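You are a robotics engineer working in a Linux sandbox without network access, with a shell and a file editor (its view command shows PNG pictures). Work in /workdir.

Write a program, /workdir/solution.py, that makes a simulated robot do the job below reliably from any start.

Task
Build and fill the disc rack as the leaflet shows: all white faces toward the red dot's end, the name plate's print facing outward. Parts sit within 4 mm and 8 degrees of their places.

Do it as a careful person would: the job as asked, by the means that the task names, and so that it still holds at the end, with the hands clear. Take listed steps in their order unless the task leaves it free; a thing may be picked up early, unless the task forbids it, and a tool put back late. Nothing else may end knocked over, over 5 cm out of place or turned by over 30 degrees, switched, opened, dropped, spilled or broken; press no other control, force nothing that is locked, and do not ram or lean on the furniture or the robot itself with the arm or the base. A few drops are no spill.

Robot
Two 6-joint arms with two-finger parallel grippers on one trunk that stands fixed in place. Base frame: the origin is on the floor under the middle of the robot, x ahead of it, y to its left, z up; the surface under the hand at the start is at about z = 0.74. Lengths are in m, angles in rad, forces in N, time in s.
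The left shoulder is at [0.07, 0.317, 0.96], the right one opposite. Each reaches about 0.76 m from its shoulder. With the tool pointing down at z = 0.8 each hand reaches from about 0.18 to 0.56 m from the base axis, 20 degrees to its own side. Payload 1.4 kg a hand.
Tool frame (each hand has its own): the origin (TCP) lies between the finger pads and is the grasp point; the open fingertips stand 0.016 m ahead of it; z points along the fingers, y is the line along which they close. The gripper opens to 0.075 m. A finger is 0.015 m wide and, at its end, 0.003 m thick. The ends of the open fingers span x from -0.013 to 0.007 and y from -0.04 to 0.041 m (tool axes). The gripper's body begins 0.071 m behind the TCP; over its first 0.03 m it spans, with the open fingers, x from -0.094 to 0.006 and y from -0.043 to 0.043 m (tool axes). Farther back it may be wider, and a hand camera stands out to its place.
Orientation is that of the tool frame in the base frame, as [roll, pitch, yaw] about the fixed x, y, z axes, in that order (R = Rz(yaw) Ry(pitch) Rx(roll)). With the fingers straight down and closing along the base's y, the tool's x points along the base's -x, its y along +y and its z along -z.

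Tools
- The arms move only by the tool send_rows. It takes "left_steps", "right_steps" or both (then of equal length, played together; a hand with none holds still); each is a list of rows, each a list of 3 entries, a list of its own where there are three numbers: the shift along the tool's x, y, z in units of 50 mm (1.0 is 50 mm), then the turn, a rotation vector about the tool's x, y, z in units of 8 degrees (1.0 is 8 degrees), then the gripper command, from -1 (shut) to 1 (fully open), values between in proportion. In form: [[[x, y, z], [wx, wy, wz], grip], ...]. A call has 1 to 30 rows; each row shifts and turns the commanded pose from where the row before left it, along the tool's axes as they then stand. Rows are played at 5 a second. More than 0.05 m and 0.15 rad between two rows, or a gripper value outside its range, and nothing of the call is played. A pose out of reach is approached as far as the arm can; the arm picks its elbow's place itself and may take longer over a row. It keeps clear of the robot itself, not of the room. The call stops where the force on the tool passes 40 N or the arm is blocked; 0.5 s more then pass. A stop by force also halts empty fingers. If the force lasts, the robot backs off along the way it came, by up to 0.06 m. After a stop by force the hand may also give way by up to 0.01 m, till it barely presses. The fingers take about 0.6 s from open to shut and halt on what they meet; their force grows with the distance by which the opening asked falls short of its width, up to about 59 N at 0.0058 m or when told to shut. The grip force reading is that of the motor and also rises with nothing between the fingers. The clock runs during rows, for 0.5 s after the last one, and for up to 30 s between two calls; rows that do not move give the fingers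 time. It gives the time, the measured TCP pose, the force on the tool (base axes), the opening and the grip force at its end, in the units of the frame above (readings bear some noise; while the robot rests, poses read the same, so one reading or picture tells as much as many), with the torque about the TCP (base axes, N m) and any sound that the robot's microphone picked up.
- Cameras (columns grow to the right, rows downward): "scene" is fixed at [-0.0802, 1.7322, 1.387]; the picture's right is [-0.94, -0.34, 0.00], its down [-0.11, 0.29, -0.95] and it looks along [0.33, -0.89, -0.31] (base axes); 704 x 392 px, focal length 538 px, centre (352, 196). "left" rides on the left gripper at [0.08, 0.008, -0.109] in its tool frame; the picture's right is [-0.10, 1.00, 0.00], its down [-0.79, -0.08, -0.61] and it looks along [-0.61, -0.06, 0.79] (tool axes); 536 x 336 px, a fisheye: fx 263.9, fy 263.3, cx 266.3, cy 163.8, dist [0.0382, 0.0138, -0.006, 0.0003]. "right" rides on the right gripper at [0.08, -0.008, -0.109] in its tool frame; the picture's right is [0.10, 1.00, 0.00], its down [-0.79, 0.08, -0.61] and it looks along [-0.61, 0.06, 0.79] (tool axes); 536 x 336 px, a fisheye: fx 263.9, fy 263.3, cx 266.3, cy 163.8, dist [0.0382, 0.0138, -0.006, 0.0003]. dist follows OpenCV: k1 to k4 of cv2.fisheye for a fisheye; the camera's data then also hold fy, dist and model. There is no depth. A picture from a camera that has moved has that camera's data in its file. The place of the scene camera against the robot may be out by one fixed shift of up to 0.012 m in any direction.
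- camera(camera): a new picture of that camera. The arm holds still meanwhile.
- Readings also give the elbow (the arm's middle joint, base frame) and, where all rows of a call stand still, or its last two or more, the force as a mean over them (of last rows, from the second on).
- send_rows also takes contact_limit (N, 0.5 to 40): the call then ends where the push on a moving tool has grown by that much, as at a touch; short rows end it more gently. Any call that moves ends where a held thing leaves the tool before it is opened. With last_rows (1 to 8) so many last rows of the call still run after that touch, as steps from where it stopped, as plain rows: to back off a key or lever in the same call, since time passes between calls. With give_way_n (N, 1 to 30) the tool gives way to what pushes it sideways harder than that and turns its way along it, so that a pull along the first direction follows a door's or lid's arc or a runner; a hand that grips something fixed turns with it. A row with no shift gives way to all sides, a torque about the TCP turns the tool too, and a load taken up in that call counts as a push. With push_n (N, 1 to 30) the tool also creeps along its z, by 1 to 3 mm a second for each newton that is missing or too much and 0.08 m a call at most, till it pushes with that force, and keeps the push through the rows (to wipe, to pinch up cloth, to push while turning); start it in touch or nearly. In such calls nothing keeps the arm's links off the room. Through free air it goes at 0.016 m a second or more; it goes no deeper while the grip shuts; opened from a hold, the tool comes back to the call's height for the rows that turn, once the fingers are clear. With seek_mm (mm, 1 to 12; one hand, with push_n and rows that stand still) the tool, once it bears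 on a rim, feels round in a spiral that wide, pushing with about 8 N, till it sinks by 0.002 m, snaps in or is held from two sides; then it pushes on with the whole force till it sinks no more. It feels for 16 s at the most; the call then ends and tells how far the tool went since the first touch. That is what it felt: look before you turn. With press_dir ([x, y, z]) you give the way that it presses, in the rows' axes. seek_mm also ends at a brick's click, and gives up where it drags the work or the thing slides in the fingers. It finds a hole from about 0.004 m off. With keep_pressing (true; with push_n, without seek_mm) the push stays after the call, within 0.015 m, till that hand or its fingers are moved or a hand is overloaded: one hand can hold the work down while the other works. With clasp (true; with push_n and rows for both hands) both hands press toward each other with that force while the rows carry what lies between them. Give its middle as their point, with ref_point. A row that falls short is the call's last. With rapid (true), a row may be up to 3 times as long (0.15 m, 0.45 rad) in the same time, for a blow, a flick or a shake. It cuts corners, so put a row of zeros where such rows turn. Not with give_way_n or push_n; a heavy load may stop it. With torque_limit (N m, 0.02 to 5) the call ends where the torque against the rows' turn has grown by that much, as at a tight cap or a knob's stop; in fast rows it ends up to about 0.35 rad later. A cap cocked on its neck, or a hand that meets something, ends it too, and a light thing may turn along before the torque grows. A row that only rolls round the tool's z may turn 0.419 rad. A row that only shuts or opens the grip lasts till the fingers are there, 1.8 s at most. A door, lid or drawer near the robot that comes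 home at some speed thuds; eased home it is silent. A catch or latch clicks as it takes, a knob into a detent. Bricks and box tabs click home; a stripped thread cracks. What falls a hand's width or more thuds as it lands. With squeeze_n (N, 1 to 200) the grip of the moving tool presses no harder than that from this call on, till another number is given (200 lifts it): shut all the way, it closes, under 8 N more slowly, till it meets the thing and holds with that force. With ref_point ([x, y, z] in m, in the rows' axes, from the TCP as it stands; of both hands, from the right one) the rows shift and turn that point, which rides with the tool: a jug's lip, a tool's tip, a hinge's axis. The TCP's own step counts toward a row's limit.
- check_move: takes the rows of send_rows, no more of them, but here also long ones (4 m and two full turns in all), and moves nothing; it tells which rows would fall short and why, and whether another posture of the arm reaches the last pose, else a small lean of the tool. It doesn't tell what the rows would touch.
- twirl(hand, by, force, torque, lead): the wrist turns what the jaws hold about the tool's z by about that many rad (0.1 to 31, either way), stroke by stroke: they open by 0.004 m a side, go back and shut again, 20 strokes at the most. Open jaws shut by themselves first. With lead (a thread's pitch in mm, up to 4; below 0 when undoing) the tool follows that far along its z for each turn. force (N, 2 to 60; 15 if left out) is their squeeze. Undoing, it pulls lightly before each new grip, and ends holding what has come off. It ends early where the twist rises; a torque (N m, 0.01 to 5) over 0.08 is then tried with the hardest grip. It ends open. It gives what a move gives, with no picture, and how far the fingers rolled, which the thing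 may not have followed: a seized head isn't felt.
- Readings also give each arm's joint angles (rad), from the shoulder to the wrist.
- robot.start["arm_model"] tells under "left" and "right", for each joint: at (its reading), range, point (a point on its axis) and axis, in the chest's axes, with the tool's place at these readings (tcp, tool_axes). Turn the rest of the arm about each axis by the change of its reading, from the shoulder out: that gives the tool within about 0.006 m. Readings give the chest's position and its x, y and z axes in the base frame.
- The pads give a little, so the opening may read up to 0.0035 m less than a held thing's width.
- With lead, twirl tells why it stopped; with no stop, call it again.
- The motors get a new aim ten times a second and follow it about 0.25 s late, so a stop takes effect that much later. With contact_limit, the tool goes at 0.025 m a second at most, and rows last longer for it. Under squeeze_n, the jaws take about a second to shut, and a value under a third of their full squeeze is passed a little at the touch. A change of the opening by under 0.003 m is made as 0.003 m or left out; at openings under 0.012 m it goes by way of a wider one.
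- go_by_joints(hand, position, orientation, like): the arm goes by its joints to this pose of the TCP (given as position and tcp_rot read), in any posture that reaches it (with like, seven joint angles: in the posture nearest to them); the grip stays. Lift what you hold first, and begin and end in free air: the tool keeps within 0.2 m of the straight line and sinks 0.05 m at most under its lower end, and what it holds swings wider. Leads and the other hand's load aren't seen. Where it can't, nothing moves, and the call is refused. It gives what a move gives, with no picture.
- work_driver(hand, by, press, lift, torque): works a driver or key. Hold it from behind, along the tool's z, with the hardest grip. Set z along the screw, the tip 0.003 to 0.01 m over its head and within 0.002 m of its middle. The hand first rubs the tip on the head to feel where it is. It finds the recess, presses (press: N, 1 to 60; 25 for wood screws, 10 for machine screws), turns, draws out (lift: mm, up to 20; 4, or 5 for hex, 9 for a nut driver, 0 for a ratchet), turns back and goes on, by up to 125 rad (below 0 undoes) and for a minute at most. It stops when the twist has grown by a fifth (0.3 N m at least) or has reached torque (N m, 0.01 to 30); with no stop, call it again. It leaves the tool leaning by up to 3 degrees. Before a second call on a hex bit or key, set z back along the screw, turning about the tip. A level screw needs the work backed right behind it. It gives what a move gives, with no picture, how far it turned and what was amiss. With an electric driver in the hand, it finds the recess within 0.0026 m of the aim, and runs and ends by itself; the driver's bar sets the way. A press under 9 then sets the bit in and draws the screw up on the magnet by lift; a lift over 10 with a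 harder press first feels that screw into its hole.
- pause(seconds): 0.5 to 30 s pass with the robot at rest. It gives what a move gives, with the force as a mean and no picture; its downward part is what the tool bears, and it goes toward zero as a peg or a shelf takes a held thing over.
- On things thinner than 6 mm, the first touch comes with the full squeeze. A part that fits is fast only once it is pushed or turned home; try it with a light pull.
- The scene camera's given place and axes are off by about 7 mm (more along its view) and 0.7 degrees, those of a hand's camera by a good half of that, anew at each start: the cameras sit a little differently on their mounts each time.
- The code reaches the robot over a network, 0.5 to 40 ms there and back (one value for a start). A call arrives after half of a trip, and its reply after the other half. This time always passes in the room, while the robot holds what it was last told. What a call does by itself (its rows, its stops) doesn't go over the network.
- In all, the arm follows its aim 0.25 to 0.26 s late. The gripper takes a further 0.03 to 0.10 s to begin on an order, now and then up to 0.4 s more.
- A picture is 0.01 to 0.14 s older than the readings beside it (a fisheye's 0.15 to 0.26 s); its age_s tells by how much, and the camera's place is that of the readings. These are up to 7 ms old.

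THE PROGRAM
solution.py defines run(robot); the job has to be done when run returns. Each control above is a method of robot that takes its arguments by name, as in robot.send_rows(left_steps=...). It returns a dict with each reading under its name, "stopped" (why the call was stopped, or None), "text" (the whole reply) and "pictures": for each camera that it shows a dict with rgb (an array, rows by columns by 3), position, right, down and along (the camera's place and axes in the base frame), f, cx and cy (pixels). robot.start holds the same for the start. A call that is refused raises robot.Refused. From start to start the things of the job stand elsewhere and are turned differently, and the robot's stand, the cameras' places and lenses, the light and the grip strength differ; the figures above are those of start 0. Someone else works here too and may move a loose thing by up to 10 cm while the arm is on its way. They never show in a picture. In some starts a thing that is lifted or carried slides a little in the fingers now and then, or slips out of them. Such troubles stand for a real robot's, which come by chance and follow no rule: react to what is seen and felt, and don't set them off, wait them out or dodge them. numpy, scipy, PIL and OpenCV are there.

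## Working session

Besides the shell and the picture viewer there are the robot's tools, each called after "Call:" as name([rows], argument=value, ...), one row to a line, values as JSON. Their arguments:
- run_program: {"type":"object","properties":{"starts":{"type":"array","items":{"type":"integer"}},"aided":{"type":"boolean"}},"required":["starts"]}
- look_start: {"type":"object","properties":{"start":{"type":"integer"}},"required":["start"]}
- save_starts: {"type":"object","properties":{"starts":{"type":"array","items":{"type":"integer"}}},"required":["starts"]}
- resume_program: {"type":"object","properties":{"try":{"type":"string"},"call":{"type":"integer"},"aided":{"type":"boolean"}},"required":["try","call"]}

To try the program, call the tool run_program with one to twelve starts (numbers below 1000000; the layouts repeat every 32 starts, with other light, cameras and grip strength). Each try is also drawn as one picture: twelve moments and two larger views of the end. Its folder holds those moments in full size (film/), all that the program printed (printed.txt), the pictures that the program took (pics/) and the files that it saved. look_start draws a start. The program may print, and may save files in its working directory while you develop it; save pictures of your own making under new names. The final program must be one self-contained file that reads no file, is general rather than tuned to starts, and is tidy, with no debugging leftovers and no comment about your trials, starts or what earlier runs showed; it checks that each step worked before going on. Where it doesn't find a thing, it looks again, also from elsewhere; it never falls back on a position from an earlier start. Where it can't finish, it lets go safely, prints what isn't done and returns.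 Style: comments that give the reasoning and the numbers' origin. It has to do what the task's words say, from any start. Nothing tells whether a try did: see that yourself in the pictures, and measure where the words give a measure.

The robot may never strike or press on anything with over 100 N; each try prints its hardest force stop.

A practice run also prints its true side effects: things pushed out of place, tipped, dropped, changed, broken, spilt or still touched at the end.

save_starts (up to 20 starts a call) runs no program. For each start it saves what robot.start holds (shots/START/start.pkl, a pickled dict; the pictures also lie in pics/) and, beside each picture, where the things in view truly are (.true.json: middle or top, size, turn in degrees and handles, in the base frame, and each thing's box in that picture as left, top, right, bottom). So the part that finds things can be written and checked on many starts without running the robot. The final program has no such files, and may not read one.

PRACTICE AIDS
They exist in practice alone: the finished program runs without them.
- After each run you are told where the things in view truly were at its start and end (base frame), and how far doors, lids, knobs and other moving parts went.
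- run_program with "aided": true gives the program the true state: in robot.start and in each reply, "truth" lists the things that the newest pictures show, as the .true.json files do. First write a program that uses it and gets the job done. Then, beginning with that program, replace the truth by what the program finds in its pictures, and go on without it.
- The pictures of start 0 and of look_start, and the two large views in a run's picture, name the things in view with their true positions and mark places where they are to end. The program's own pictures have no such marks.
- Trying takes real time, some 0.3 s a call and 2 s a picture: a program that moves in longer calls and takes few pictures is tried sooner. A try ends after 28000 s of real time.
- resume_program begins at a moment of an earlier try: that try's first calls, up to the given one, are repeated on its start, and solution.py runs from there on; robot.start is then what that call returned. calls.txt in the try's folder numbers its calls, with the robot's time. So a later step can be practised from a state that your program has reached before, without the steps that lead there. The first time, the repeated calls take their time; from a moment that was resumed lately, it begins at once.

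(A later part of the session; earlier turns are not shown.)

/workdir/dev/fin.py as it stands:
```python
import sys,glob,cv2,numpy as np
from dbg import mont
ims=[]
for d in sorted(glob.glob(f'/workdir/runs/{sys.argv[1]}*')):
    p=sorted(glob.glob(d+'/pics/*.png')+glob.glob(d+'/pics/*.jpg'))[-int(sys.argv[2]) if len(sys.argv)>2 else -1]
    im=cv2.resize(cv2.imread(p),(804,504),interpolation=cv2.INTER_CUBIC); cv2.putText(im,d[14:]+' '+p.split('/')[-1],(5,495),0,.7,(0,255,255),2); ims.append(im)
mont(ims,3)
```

View /workdir/v/m.png

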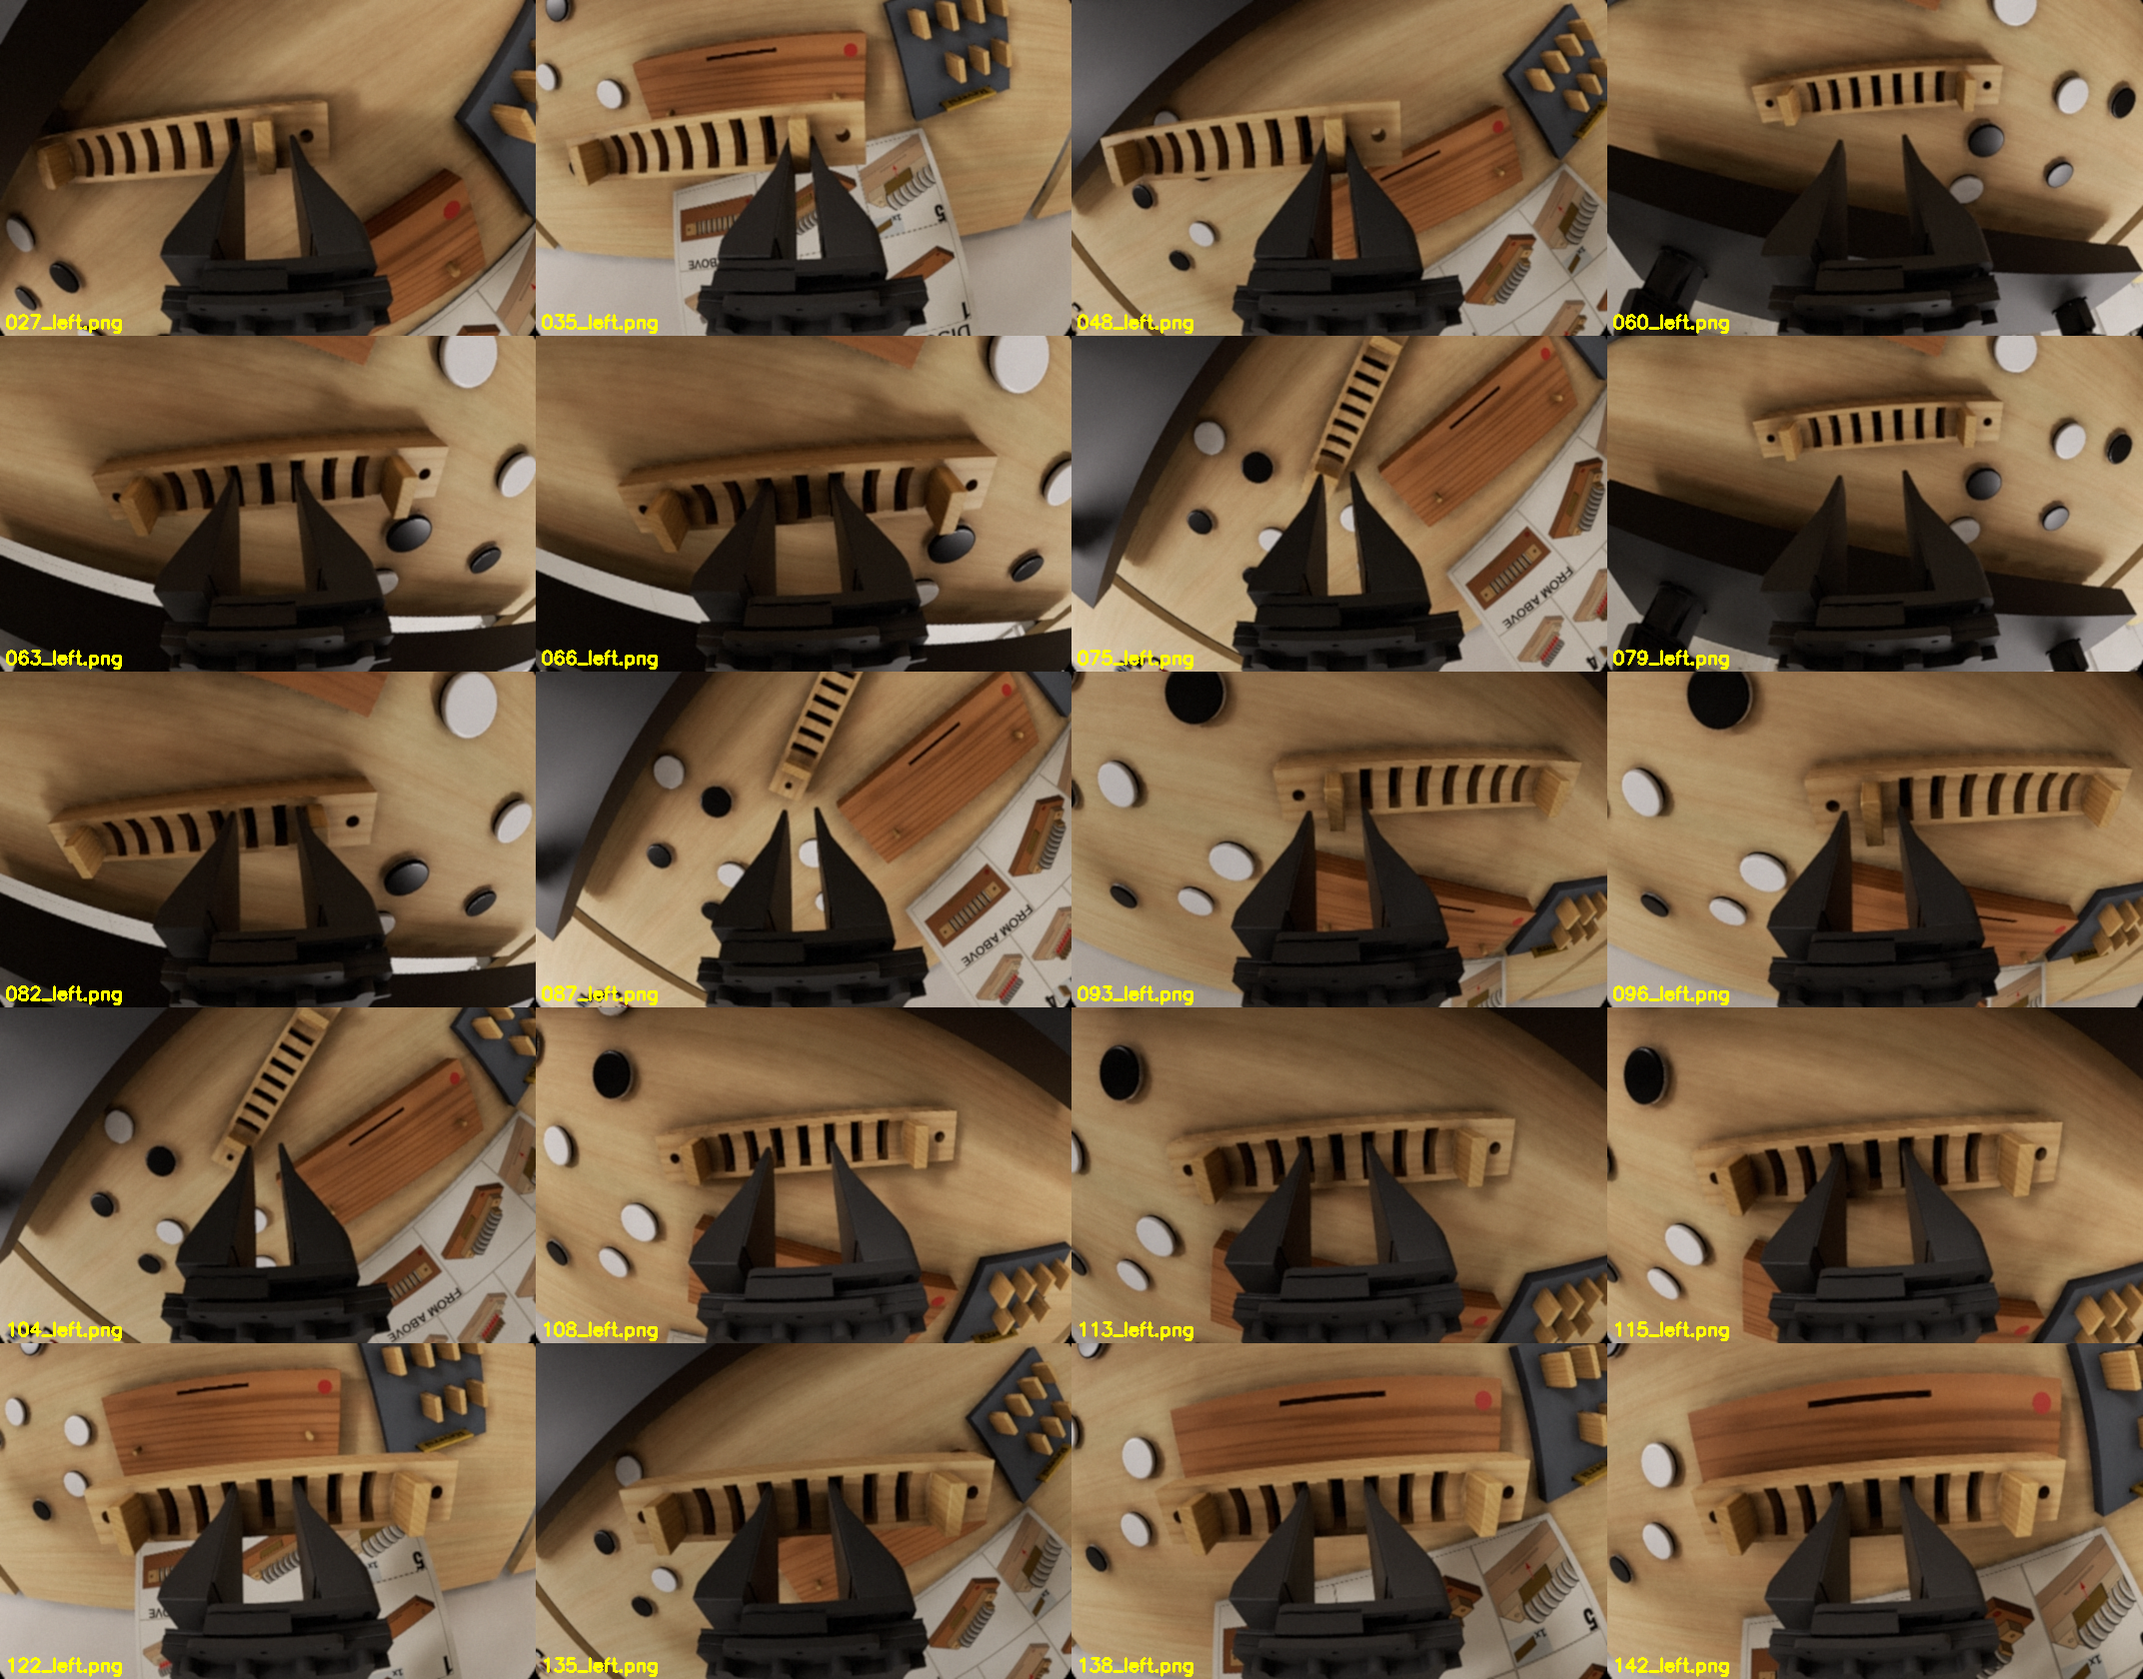

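Call:
run_program(starts=[555,556,557,558,559,560,561,562,563,564,565])

```text
start 555: the program ran to its end; ended at 808 s after 635 calls; force stops 0; side effects: none; picture: runs/050_start555/film.png
truly, at the start (base frame, m): rack plinth middle [0.575, 0.28, 0.761], turned -90.0 degrees; rack rail middle [0.409, 0.293, 0.764], turned 66.0 degrees; divider middle [0.413, 0.613, 0.767], turned -102.0 degrees; divider middle [0.406, 0.577, 0.767], turned -102.0 degrees; divider middle [0.399, 0.542, 0.767], turned -102.0 degrees; divider middle [0.391, 0.507, 0.767], turned -102.0 degrees; divider middle [0.478, 0.599, 0.767], turned -102.0 degrees; divider middle [0.471, 0.564, 0.767], turned -102.0 degrees; divider middle [0.463, 0.529, 0.767], turned -102.0 degrees; name plate middle [0.52, 0.535, 0.761], turned -102.0 degrees; show disc middle [0.53, -0.122, 0.745], turned 171.0 degrees; show disc middle [0.394, -0.012, 0.745], turned -119.0 degrees; show disc middle [0.349, 0.125, 0.745], turned 92.0 degrees; show disc middle [0.439, 0.121, 0.745], turned -98.0 degrees; show disc middle [0.49, 0.019, 0.745], turned -103.0 degrees; show disc middle [0.414, -0.088, 0.745], turned 95.0 degrees
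truly, at the end (base frame, m): rack plinth middle [0.547, 0.28, 0.761], turned -90.0 degrees; rack rail middle [0.564, 0.281, 0.792], turned 90.0 degrees; divider middle [0.564, 0.339, 0.795], turned -90.0 degrees; divider middle [0.564, 0.319, 0.795], turned -90.0 degrees; divider middle [0.564, 0.281, 0.795], turned -90.0 degrees; divider middle [0.565, 0.242, 0.795], turned -90.0 degrees; divider middle [0.564, 0.222, 0.795], turned -90.0 degrees; name plate middle [0.505, 0.28, 0.774], turned -90.0 degrees; show disc middle [0.565, 0.233, 0.809], turned -180.0 degrees; show disc middle [0.564, 0.31, 0.809], turned 1.0 degrees; show disc middle [0.565, 0.329, 0.809], turned -180.0 degrees; show disc middle [0.564, 0.271, 0.809], turned -180.0 degrees; show disc middle [0.564, 0.251, 0.809], turned 180.0 degrees; show disc middle [0.565, 0.29, 0.809], turned -180.0 degrees; show disc middle [0.565, 0.212, 0.809], turned 0.0 degrees; show disc middle [0.564, 0.35, 0.809], turned 0.0 degrees

start 556: the program ran to its end; ended at 812 s after 689 calls; force stops 0; side effects: none; picture: runs/050_start556/film.png
truly, at the start (base frame, m): rack plinth middle [0.48, 0.303, 0.761], turned 80.0 degrees; rack rail middle [0.308, 0.323, 0.764], turned 111.0 degrees; divider middle [0.287, 0.611, 0.767], turned -72.0 degrees; divider middle [0.298, 0.577, 0.767], turned -72.0 degrees; divider middle [0.309, 0.543, 0.767], turned -72.0 degrees; divider middle [0.321, 0.509, 0.767], turned -72.0 degrees; divider middle [0.35, 0.632, 0.767], turned -72.0 degrees; divider middle [0.361, 0.598, 0.767], turned -72.0 degrees; divider middle [0.372, 0.563, 0.767], turned -72.0 degrees; name plate middle [0.418, 0.597, 0.761], turned -72.0 degrees; show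 disc middle [0.298, 0.103, 0.745], turned 24.0 degrees; show disc middle [0.304, 0.023, 0.745], turned -116.0 degrees; show disc middle [0.22, 0.025, 0.745], turned 149.0 degrees; show disc middle [0.422, 0.101, 0.745], turned -117.0 degrees; show disc middle [0.449, 0.014, 0.745], turned -95.0 degrees; show disc middle [0.639, 0.001, 0.745], turned -42.0 degrees
truly, at the end (base frame, m): rack plinth middle [0.48, 0.303, 0.761], turned 80.0 degrees; rack rail middle [0.462, 0.306, 0.792], turned 80.0 degrees; divider middle [0.462, 0.306, 0.795], turned -100.0 degrees; divider middle [0.466, 0.325, 0.795], turned -100.0 degrees; divider middle [0.469, 0.345, 0.795], turned -100.0 degrees; divider middle [0.472, 0.364, 0.795], turned -100.0 degrees; name plate middle [0.522, 0.295, 0.774], turned 80.0 degrees; show disc middle [0.457, 0.277, 0.809], turned 170.0 degrees; show disc middle [0.454, 0.257, 0.809], turned -10.0 degrees; show disc middle [0.45, 0.24, 0.809], turned 170.0 degrees; show disc middle [0.463, 0.316, 0.809], turned -10.0 degrees; show disc middle [0.467, 0.335, 0.809], turned -10.0 degrees; show disc middle [0.474, 0.373, 0.809], turned 170.0 degrees; show disc middle [0.471, 0.354, 0.809], turned -10.0 degrees; show disc middle [0.461, 0.297, 0.809], turned 171.0 degrees; slotted block middle [0.354, 0.576, 0.748], turned -72.0 degrees

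start 557: the program ran to its end; ended at 881 s after 666 calls; force stops 0; side effects: none; picture: runs/050_start557/film.png
truly, at the start (base frame, m): rack plinth middle [0.655, 0.172, 0.761], turned -92.0 degrees; rack rail middle [0.443, 0.154, 0.764], turned 32.0 degrees; divider middle [0.383, 0.406, 0.767], turned -74.0 degrees; divider middle [0.393, 0.372, 0.767], turned -74.0 degrees; divider middle [0.402, 0.337, 0.767], turned -74.0 degrees; divider middle [0.412, 0.302, 0.767], turned -74.0 degrees; divider middle [0.446, 0.424, 0.767], turned -74.0 degrees; divider middle [0.456, 0.39, 0.767], turned -74.0 degrees; divider middle [0.466, 0.355, 0.767], turned -74.0 degrees; name plate middle [0.513, 0.387, 0.761], turned -74.0 degrees; show disc middle [0.37, -0.012, 0.745], turned -114.0 degrees; show disc middle [0.504, -0.102, 0.745], turned -58.0 degrees; show disc middle [0.414, -0.278, 0.745], turned -141.0 degrees; show disc middle [0.489, 0.032, 0.745], turned -70.0 degrees; show disc middle [0.628, -0.107, 0.745], turned -64.0 degrees; show disc middle [0.574, -0.334, 0.745], turned 57.0 degrees
truly, at the end (base frame, m): rack plinth middle [0.477, 0.117, 0.761], turned -91.0 degrees; rack rail middle [0.495, 0.117, 0.792], turned 89.0 degrees; divider middle [0.496, 0.175, 0.795], turned -91.0 degrees; divider middle [0.495, 0.156, 0.795], turned -91.0 degrees; divider middle [0.495, 0.136, 0.795], turned -91.0 degrees; divider middle [0.495, 0.117, 0.795], turned -91.0 degrees; name plate middle [0.435, 0.118, 0.774], turned -91.0 degrees; show disc middle [0.495, 0.165, 0.809], turned -1.0 degrees; show disc middle [0.495, 0.107, 0.809], turned 179.0 degrees; show disc middle [0.495, 0.127, 0.809], turned -1.0 degrees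; show disc middle [0.496, 0.185, 0.809], turned 179.0 degrees; show disc middle [0.494, 0.069, 0.809], turned 179.0 degrees; show disc middle [0.493, 0.049, 0.809], turned 179.0 degrees; show disc middle [0.496, 0.146, 0.809], turned 179.0 degrees; show disc middle [0.494, 0.088, 0.809], turned -1.0 degrees; slotted block middle [0.448, 0.369, 0.748], turned -74.0 degrees

start 558: the program ran to its end; ended at 789 s after 667 calls; force stops 0; side effects: none; picture: runs/050_start558/film.png
truly, at the start (base frame, m): rack plinth middle [0.508, 0.211, 0.761], turned -107.0 degrees; rack rail middle [0.298, 0.272, 0.764], turned -107.0 degrees; divider middle [0.357, 0.576, 0.767], turned -72.0 degrees; divider middle [0.368, 0.542, 0.767], turned -72.0 degrees; divider middle [0.379, 0.507, 0.767], turned -72.0 degrees; divider middle [0.39, 0.473, 0.767], turned -72.0 degrees; divider middle [0.42, 0.596, 0.767], turned -72.0 degrees; divider middle [0.431, 0.562, 0.767], turned -72.0 degrees; divider middle [0.442, 0.528, 0.767], turned -72.0 degrees; name plate middle [0.488, 0.562, 0.761], turned -72.0 degrees; show disc middle [0.542, -0.117, 0.745], turned 65.0 degrees; show disc middle [0.34, 0.011, 0.745], turned -73.0 degrees; show disc middle [0.354, -0.209, 0.745], turned -52.0 degrees; show disc middle [0.421, 0.017, 0.745], turned -91.0 degrees; show disc middle [0.36, -0.088, 0.745], turned -63.0 degrees; show disc middle [0.313, 0.085, 0.745], turned -137.0 degrees
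truly, at the end (base frame, m): rack plinth middle [0.527, 0.261, 0.761], turned -107.0 degrees; rack rail middle [0.544, 0.255, 0.792], turned -107.0 degrees; divider middle [0.544, 0.255, 0.795], turned -107.0 degrees; divider middle [0.539, 0.236, 0.795], turned -107.0 degrees; divider middle [0.533, 0.218, 0.795], turned -107.0 degrees; divider middle [0.527, 0.199, 0.795], turned -107.0 degrees; name plate middle [0.487, 0.273, 0.774], turned -107.0 degrees; show disc middle [0.53, 0.208, 0.809], turned 163.0 degrees; show disc middle [0.558, 0.302, 0.809], turned 163.0 degrees; show disc middle [0.547, 0.265, 0.809], turned -17.0 degrees; show disc middle [0.541, 0.245, 0.809], turned 163.0 degrees; show disc middle [0.552, 0.283, 0.809], turned 163.0 degrees; show disc middle [0.564, 0.32, 0.809], turned -17.0 degrees; show disc middle [0.524, 0.189, 0.809], turned 163.0 degrees; show disc middle [0.536, 0.226, 0.809], turned -17.0 degrees; slotted block middle [0.424, 0.541, 0.748], turned -72.0 degrees
Trying again, as the plinth is not where it was.

start 559: the program ran to its end; ended at 930 s after 786 calls; force stops 0; side effects: none; picture: runs/050_start559/film.png
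truly, at the start (base frame, m): rack plinth middle [0.52, 0.16, 0.761], turned -94.0 degrees; rack rail middle [0.317, 0.266, 0.764], turned -129.0 degrees; divider middle [0.487, 0.488, 0.767], turned -105.0 degrees; divider middle [0.477, 0.453, 0.767], turned -105.0 degrees; divider middle [0.468, 0.419, 0.767], turned -105.0 degrees; divider middle [0.458, 0.384, 0.767], turned -105.0 degrees; divider middle [0.55, 0.471, 0.767], turned -105.0 degrees; divider middle [0.541, 0.436, 0.767], turned -105.0 degrees; divider middle [0.531, 0.401, 0.767], turned -105.0 degrees; name plate middle [0.588, 0.405, 0.761], turned -105.0 degrees; show disc middle [0.411, -0.092, 0.745], turned -164.0 degrees; show disc middle [0.288, -0.067, 0.745], turned -67.0 degrees; show disc middle [0.401, -0.302, 0.745], turned -9.0 degrees; show disc middle [0.503, -0.037, 0.745], turned -100.0 degrees; show disc middle [0.43, -0.192, 0.745], turned -60.0 degrees; show disc middle [0.516, -0.256, 0.745], turned 26.0 degrees
truly, at the end (base frame, m): rack plinth middle [0.52, 0.16, 0.761], turned -94.0 degrees; rack rail middle [0.538, 0.158, 0.792], turned -94.0 degrees; divider middle [0.542, 0.217, 0.795], turned -94.0 degrees; divider middle [0.54, 0.197, 0.795], turned -94.0 degrees; divider middle [0.539, 0.178, 0.795], turned -94.0 degrees; name plate middle [0.478, 0.163, 0.774], turned -94.0 degrees; show disc middle [0.541, 0.207, 0.809], turned -4.0 degrees; show disc middle [0.543, 0.226, 0.809], turned 176.0 degrees; show disc middle [0.538, 0.168, 0.809], turned 176.0 degrees; show disc middle [0.537, 0.149, 0.809], turned 176.0 degrees; show disc middle [0.54, 0.187, 0.809], turned 176.0 degrees; show disc middle [0.534, 0.109, 0.809], turned 176.0 degrees; show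 disc middle [0.535, 0.13, 0.809], turned 176.0 degrees; show disc middle [0.533, 0.09, 0.809], turned -4.0 degrees; slotted block middle [0.523, 0.422, 0.748], turned -105.0 degrees

start 560: the program ran to its end; ended at 885 s after 746 calls; force stops 0; side effects: none; picture: runs/050_start560/film.png
truly, at the start (base frame, m): rack plinth middle [0.493, 0.187, 0.761], turned -104.0 degrees; rack rail middle [0.295, 0.197, 0.764], turned 118.0 degrees; divider middle [0.323, 0.502, 0.767], turned -79.0 degrees; divider middle [0.33, 0.467, 0.767], turned -79.0 degrees; divider middle [0.337, 0.432, 0.767], turned -79.0 degrees; divider middle [0.343, 0.396, 0.767], turned -79.0 degrees; divider middle [0.388, 0.515, 0.767], turned -79.0 degrees; divider middle [0.395, 0.479, 0.767], turned -79.0 degrees; divider middle [0.401, 0.444, 0.767], turned -79.0 degrees; name plate middle [0.451, 0.472, 0.761], turned -79.0 degrees; show disc middle [0.465, -0.233, 0.745], turned -78.0 degrees; show disc middle [0.391, -0.113, 0.745], turned -84.0 degrees; show disc middle [0.299, -0.212, 0.745], turned 0.0 degrees; show disc middle [0.491, -0.012, 0.745], turned -106.0 degrees; show disc middle [0.536, -0.125, 0.745], turned -89.0 degrees; show disc middle [0.275, 0.005, 0.745], turned -35.0 degrees
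truly, at the end (base frame, m): rack plinth middle [0.493, 0.187, 0.761], turned -104.0 degrees; rack rail middle [0.509, 0.183, 0.792], turned 76.0 degrees; divider middle [0.509, 0.183, 0.795], turned -104.0 degrees; divider middle [0.504, 0.164, 0.795], turned -104.0 degrees; divider middle [0.5, 0.145, 0.795], turned -104.0 degrees; divider middle [0.495, 0.126, 0.795], turned -104.0 degrees; name plate middle [0.451, 0.198, 0.774], turned -104.0 degrees; show disc middle [0.502, 0.154, 0.809], turned -14.0 degrees; show disc middle [0.512, 0.192, 0.809], turned 166.0 degrees; show disc middle [0.517, 0.211, 0.809], turned -14.0 degrees; show disc middle [0.507, 0.173, 0.809], turned 166.0 degrees; show disc middle [0.497, 0.136, 0.809], turned 165.0 degrees; show disc middle [0.526, 0.248, 0.809], turned -14.0 degrees; show disc middle [0.493, 0.117, 0.809], turned 166.0 degrees; show disc middle [0.521, 0.23, 0.809], turned 166.0 degrees; slotted block middle [0.385, 0.459, 0.748], turned -79.0 degrees
Trying again, as no free place is known for the rail.

start 561: the program ran to its end; ended at 908 s after 736 calls; force stops 0; side effects: none; picture: runs/050_start561/film.png
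truly, at the start (base frame, m): rack plinth middle [0.458, 0.109, 0.761], turned -75.0 degrees; rack rail middle [0.296, 0.402, 0.764], turned 75.0 degrees; divider middle [0.445, 0.451, 0.767], turned -99.0 degrees; divider middle [0.44, 0.415, 0.767], turned -99.0 degrees; divider middle [0.434, 0.38, 0.767], turned -99.0 degrees; divider middle [0.429, 0.344, 0.767], turned -99.0 degrees; divider middle [0.511, 0.441, 0.767], turned -99.0 degrees; divider middle [0.505, 0.405, 0.767], turned -99.0 degrees; divider middle [0.5, 0.37, 0.767], turned -99.0 degrees; name plate middle [0.556, 0.379, 0.761], turned -99.0 degrees; show disc middle [0.199, -0.059, 0.745], turned 95.0 degrees; show disc middle [0.371, -0.147, 0.745], turned -76.0 degrees; show disc middle [0.213, -0.193, 0.745], turned -143.0 degrees; show disc middle [0.442, -0.099, 0.745], turned -91.0 degrees; show disc middle [0.463, -0.178, 0.745], turned -68.0 degrees; show disc middle [0.333, -0.308, 0.745], turned 98.0 degrees
truly, at the end (base frame, m): rack plinth middle [0.458, 0.109, 0.761], turned -75.0 degrees; rack rail middle [0.475, 0.113, 0.792], turned 105.0 degrees; divider middle [0.46, 0.17, 0.795], turned -75.0 degrees; divider middle [0.465, 0.151, 0.795], turned -75.0 degrees; divider middle [0.47, 0.132, 0.795], turned -75.0 degrees; divider middle [0.475, 0.113, 0.795], turned -75.0 degrees; divider middle [0.481, 0.094, 0.795], turned -76.0 degrees; divider middle [0.49, 0.056, 0.795], turned -75.0 degrees; name plate middle [0.417, 0.099, 0.774], turned -75.0 degrees; show disc middle [0.458, 0.18, 0.809], turned 15.0 degrees; show disc middle [0.468, 0.141, 0.809], turned -165.0 degrees; show disc middle [0.463, 0.16, 0.809], turned -165.0 degrees; show disc middle [0.473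, 0.122, 0.809], turned -165.0 degrees; show disc middle [0.482, 0.085, 0.809], turned -165.0 degrees; show disc middle [0.478, 0.104, 0.809], turned -165.0 degrees; show disc middle [0.487, 0.067, 0.809], turned -165.0 degrees

start 562: the program ran to its end; ended at 1047 s after 788 calls; force stops 0; side effects: none; picture: runs/050_start562/film.png
truly, at the start (base frame, m): rack plinth middle [0.625, -0.082, 0.761], turned 46.0 degrees; rack rail middle [0.445, -0.042, 0.764], turned -136.0 degrees; divider middle [0.6, 0.188, 0.767], turned -136.0 degrees; divider middle [0.574, 0.163, 0.767], turned -136.0 degrees; divider middle [0.548, 0.138, 0.767], turned -136.0 degrees; divider middle [0.522, 0.113, 0.767], turned -136.0 degrees; divider middle [0.646, 0.14, 0.767], turned -136.0 degrees; divider middle [0.62, 0.115, 0.767], turned -136.0 degrees; divider middle [0.594, 0.09, 0.767], turned -136.0 degrees; name plate middle [0.644, 0.064, 0.761], turned -136.0 degrees; show disc middle [0.286, -0.388, 0.745], turned -125.0 degrees; show disc middle [0.247, -0.232, 0.745], turned -151.0 degrees; show disc middle [0.261, -0.029, 0.745], turned 28.0 degrees; show disc middle [0.436, -0.153, 0.745], turned -134.0 degrees; show disc middle [0.354, -0.343, 0.745], turned -159.0 degrees; show disc middle [0.514, -0.416, 0.745], turned -131.0 degrees
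truly, at the end (base frame, m): rack plinth middle [0.403, -0.029, 0.761], turned 46.0 degrees; rack rail middle [0.389, -0.017, 0.792], turned -134.0 degrees; divider middle [0.348, -0.058, 0.795], turned -134.0 degrees; divider middle [0.361, -0.044, 0.795], turned -134.0 degrees; divider middle [0.375, -0.03, 0.795], turned -134.0 degrees; divider middle [0.389, -0.017, 0.795], turned -134.0 degrees; divider middle [0.403, -0.002, 0.795], turned -134.0 degrees; divider middle [0.416, 0.011, 0.795], turned -134.0 degrees; divider middle [0.43, 0.025, 0.795], turned -134.0 degrees; name plate middle [0.433, -0.058, 0.774], turned 46.0 degrees; show disc middle [0.409, 0.004, 0.809], turned 136.0 degrees; show disc middle [0.37, -0.038, 0.809], turned 136.0 degrees; show disc middle [0.342, -0.065, 0.809], turned 136.0 degrees; show disc middle [0.354, -0.051, 0.809], turned -44.0 degrees; show disc middle [0.422, 0.018, 0.809], turned -44.0 degrees; show disc middle [0.437, 0.033, 0.809], turned 136.0 degrees

start 563: the program ran to its end; ended at 817 s after 680 calls; force stops 0; side effects: none; picture: runs/050_start563/film.png
truly, at the start (base frame, m): rack plinth middle [0.565, 0.103, 0.761], turned 90.0 degrees; rack rail middle [0.456, 0.19, 0.764], turned -93.0 degrees; divider middle [0.411, 0.463, 0.767], turned -88.0 degrees; divider middle [0.413, 0.427, 0.767], turned -88.0 degrees; divider middle [0.414, 0.391, 0.767], turned -88.0 degrees; divider middle [0.415, 0.355, 0.767], turned -88.0 degrees; divider middle [0.477, 0.465, 0.767], turned -88.0 degrees; divider middle [0.479, 0.429, 0.767], turned -88.0 degrees; divider middle [0.48, 0.393, 0.767], turned -88.0 degrees; name plate middle [0.533, 0.413, 0.761], turned -88.0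 degrees; show disc middle [0.369, 0.177, 0.745], turned 155.0 degrees; show disc middle [0.419, -0.13, 0.745], turned -66.0 degrees; show disc middle [0.604, -0.257, 0.745], turned 139.0 degrees; show disc middle [0.378, 0.021, 0.745], turned -85.0 degrees; show disc middle [0.488, -0.129, 0.745], turned -88.0 degrees; show disc middle [0.267, -0.142, 0.745], turned 160.0 degrees
truly, at the end (base frame, m): rack plinth middle [0.464, 0.1, 0.761], turned 90.0 degrees; rack rail middle [0.445, 0.101, 0.792], turned -90.0 degrees; divider middle [0.445, 0.12, 0.795], turned -90.0 degrees; divider middle [0.445, 0.14, 0.795], turned -90.0 degrees; divider middle [0.445, 0.159, 0.795], turned -90.0 degrees; name plate middle [0.506, 0.101, 0.774], turned 90.0 degrees; show disc middle [0.445, 0.071, 0.809], turned 0.0 degrees; show disc middle [0.445, 0.09, 0.809], turned 0.0 degrees; show disc middle [0.446, 0.149, 0.809], turned -1.0 degrees; show disc middle [0.445, 0.052, 0.809], turned 0.0 degrees; show disc middle [0.445, 0.11, 0.809], turned 0.0 degrees; show disc middle [0.445, 0.032, 0.809], turned 180.0 degrees; show disc middle [0.445, 0.13, 0.809], turned 0.0 degrees; show disc middle [0.446, 0.169, 0.809], turned 0.0 degrees; slotted block middle [0.465, 0.411, 0.748], turned -88.0 degrees

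start 564: the program ran to its end; ended at 875 s after 708 calls; force stops 0; side effects: none; picture: runs/050_start564/film.png
truly, at the start (base frame, m): rack plinth middle [0.603, 0.171, 0.761], turned -97.0 degrees; rack rail middle [0.41, 0.155, 0.764], turned -45.0 degrees; divider middle [0.423, 0.484, 0.767], turned -84.0 degrees; divider middle [0.427, 0.448, 0.767], turned -84.0 degrees; divider middle [0.431, 0.412, 0.767], turned -84.0 degrees; divider middle [0.434, 0.376, 0.767], turned -84.0 degrees; divider middle [0.489, 0.49, 0.767], turned -84.0 degrees; divider middle [0.493, 0.454, 0.767], turned -84.0 degrees; divider middle [0.496, 0.419, 0.767], turned -84.0 degrees; name plate middle [0.548, 0.442, 0.761], turned -84.0 degrees; show disc middle [0.37, 0.009, 0.745], turned -151.0 degrees; show disc middle [0.424, -0.072, 0.745], turned -114.0 degrees; show disc middle [0.63, -0.147, 0.745], turned 2.0 degrees; show disc middle [0.507, -0.024, 0.745], turned -84.0 degrees; show disc middle [0.482, -0.142, 0.745], turned -97.0 degrees; show disc middle [0.725, -0.068, 0.745], turned 173.0 degrees
truly, at the end (base frame, m): rack plinth middle [0.506, 0.185, 0.761], turned -97.0 degrees; rack rail middle [0.523, 0.183, 0.792], turned -97.0 degrees; divider middle [0.53, 0.241, 0.795], turned -97.0 degrees; divider middle [0.528, 0.221, 0.795], turned -97.0 degrees; divider middle [0.525, 0.202, 0.795], turned -97.0 degrees; divider middle [0.523, 0.183, 0.795], turned -97.0 degrees; divider middle [0.521, 0.163, 0.795], turned -97.0 degrees; divider middle [0.518, 0.144, 0.795], turned -97.0 degrees; name plate middle [0.464, 0.19, 0.774], turned -97.0 degrees; show disc middle [0.532, 0.251, 0.809], turned 173.0 degrees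; show disc middle [0.527, 0.212, 0.809], turned 173.0 degrees; show disc middle [0.517, 0.135, 0.809], turned 173.0 degrees; show disc middle [0.522, 0.173, 0.809], turned 173.0 degrees; show disc middle [0.524, 0.192, 0.809], turned 173.0 degrees; show disc middle [0.515, 0.114, 0.809], turned 173.0 degrees; show disc middle [0.52, 0.154, 0.809], turned 173.0 degrees

start 565: the program ran to its end; ended at 795 s after 662 calls; force stops 0; side effects: none; picture: runs/050_start565/film.png
truly, at the start (base frame, m): rack plinth middle [0.498, 0.107, 0.761], turned 89.0 degrees; rack rail middle [0.318, 0.184, 0.764], turned -99.0 degrees; divider middle [0.441, 0.512, 0.767], turned -120.0 degrees; divider middle [0.423, 0.481, 0.767], turned -120.0 degrees; divider middle [0.405, 0.449, 0.767], turned -120.0 degrees; divider middle [0.388, 0.418, 0.767], turned -120.0 degrees; divider middle [0.498, 0.479, 0.767], turned -120.0 degrees; divider middle [0.481, 0.448, 0.767], turned -120.0 degrees; divider middle [0.463, 0.417, 0.767], turned -120.0 degrees; name plate middle [0.519, 0.405, 0.761], turned -120.0 degrees; show disc middle [0.617, -0.234, 0.745], turned 177.0 degrees; show disc middle [0.359, -0.033, 0.745], turned -126.0 degrees; show disc middle [0.395, -0.196, 0.745], turned 151.0 degrees; show disc middle [0.418, -0.107, 0.745], turned -109.0 degrees; show disc middle [0.513, -0.208, 0.745], turned -108.0 degrees; show disc middle [0.606, -0.164, 0.745], turned -30.0 degrees
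truly, at the end (base frame, m): rack plinth middle [0.495, 0.107, 0.761], turned 89.0 degrees; rack rail middle [0.476, 0.107, 0.792], turned -91.0 degrees; divider middle [0.477, 0.166, 0.795], turned -91.0 degrees; name plate middle [0.537, 0.106, 0.774], turned 89.0 degrees; show disc middle [0.477, 0.176, 0.809], turned -1.0 degrees; show disc middle [0.476, 0.039, 0.809], turned -1.0 degrees; show disc middle [0.476, 0.078, 0.809], turned -1.0 degrees; show disc middle [0.476, 0.059, 0.809], turned -1.0 degrees; show disc middle [0.477, 0.117, 0.809], turned 0.0 degrees; show disc middle [0.477, 0.156, 0.809], turned 179.0 degrees; show disc middle [0.477, 0.098, 0.809], turned 0.0 degrees; show disc middle [0.477, 0.137, 0.809], turned 0.0 degrees; slotted block middle [0.46, 0.439, 0.748], turned -120.0 degrees
```

```bash
cd /workdir/dev && python3 fin.py 050
```

```text
(no output)
```

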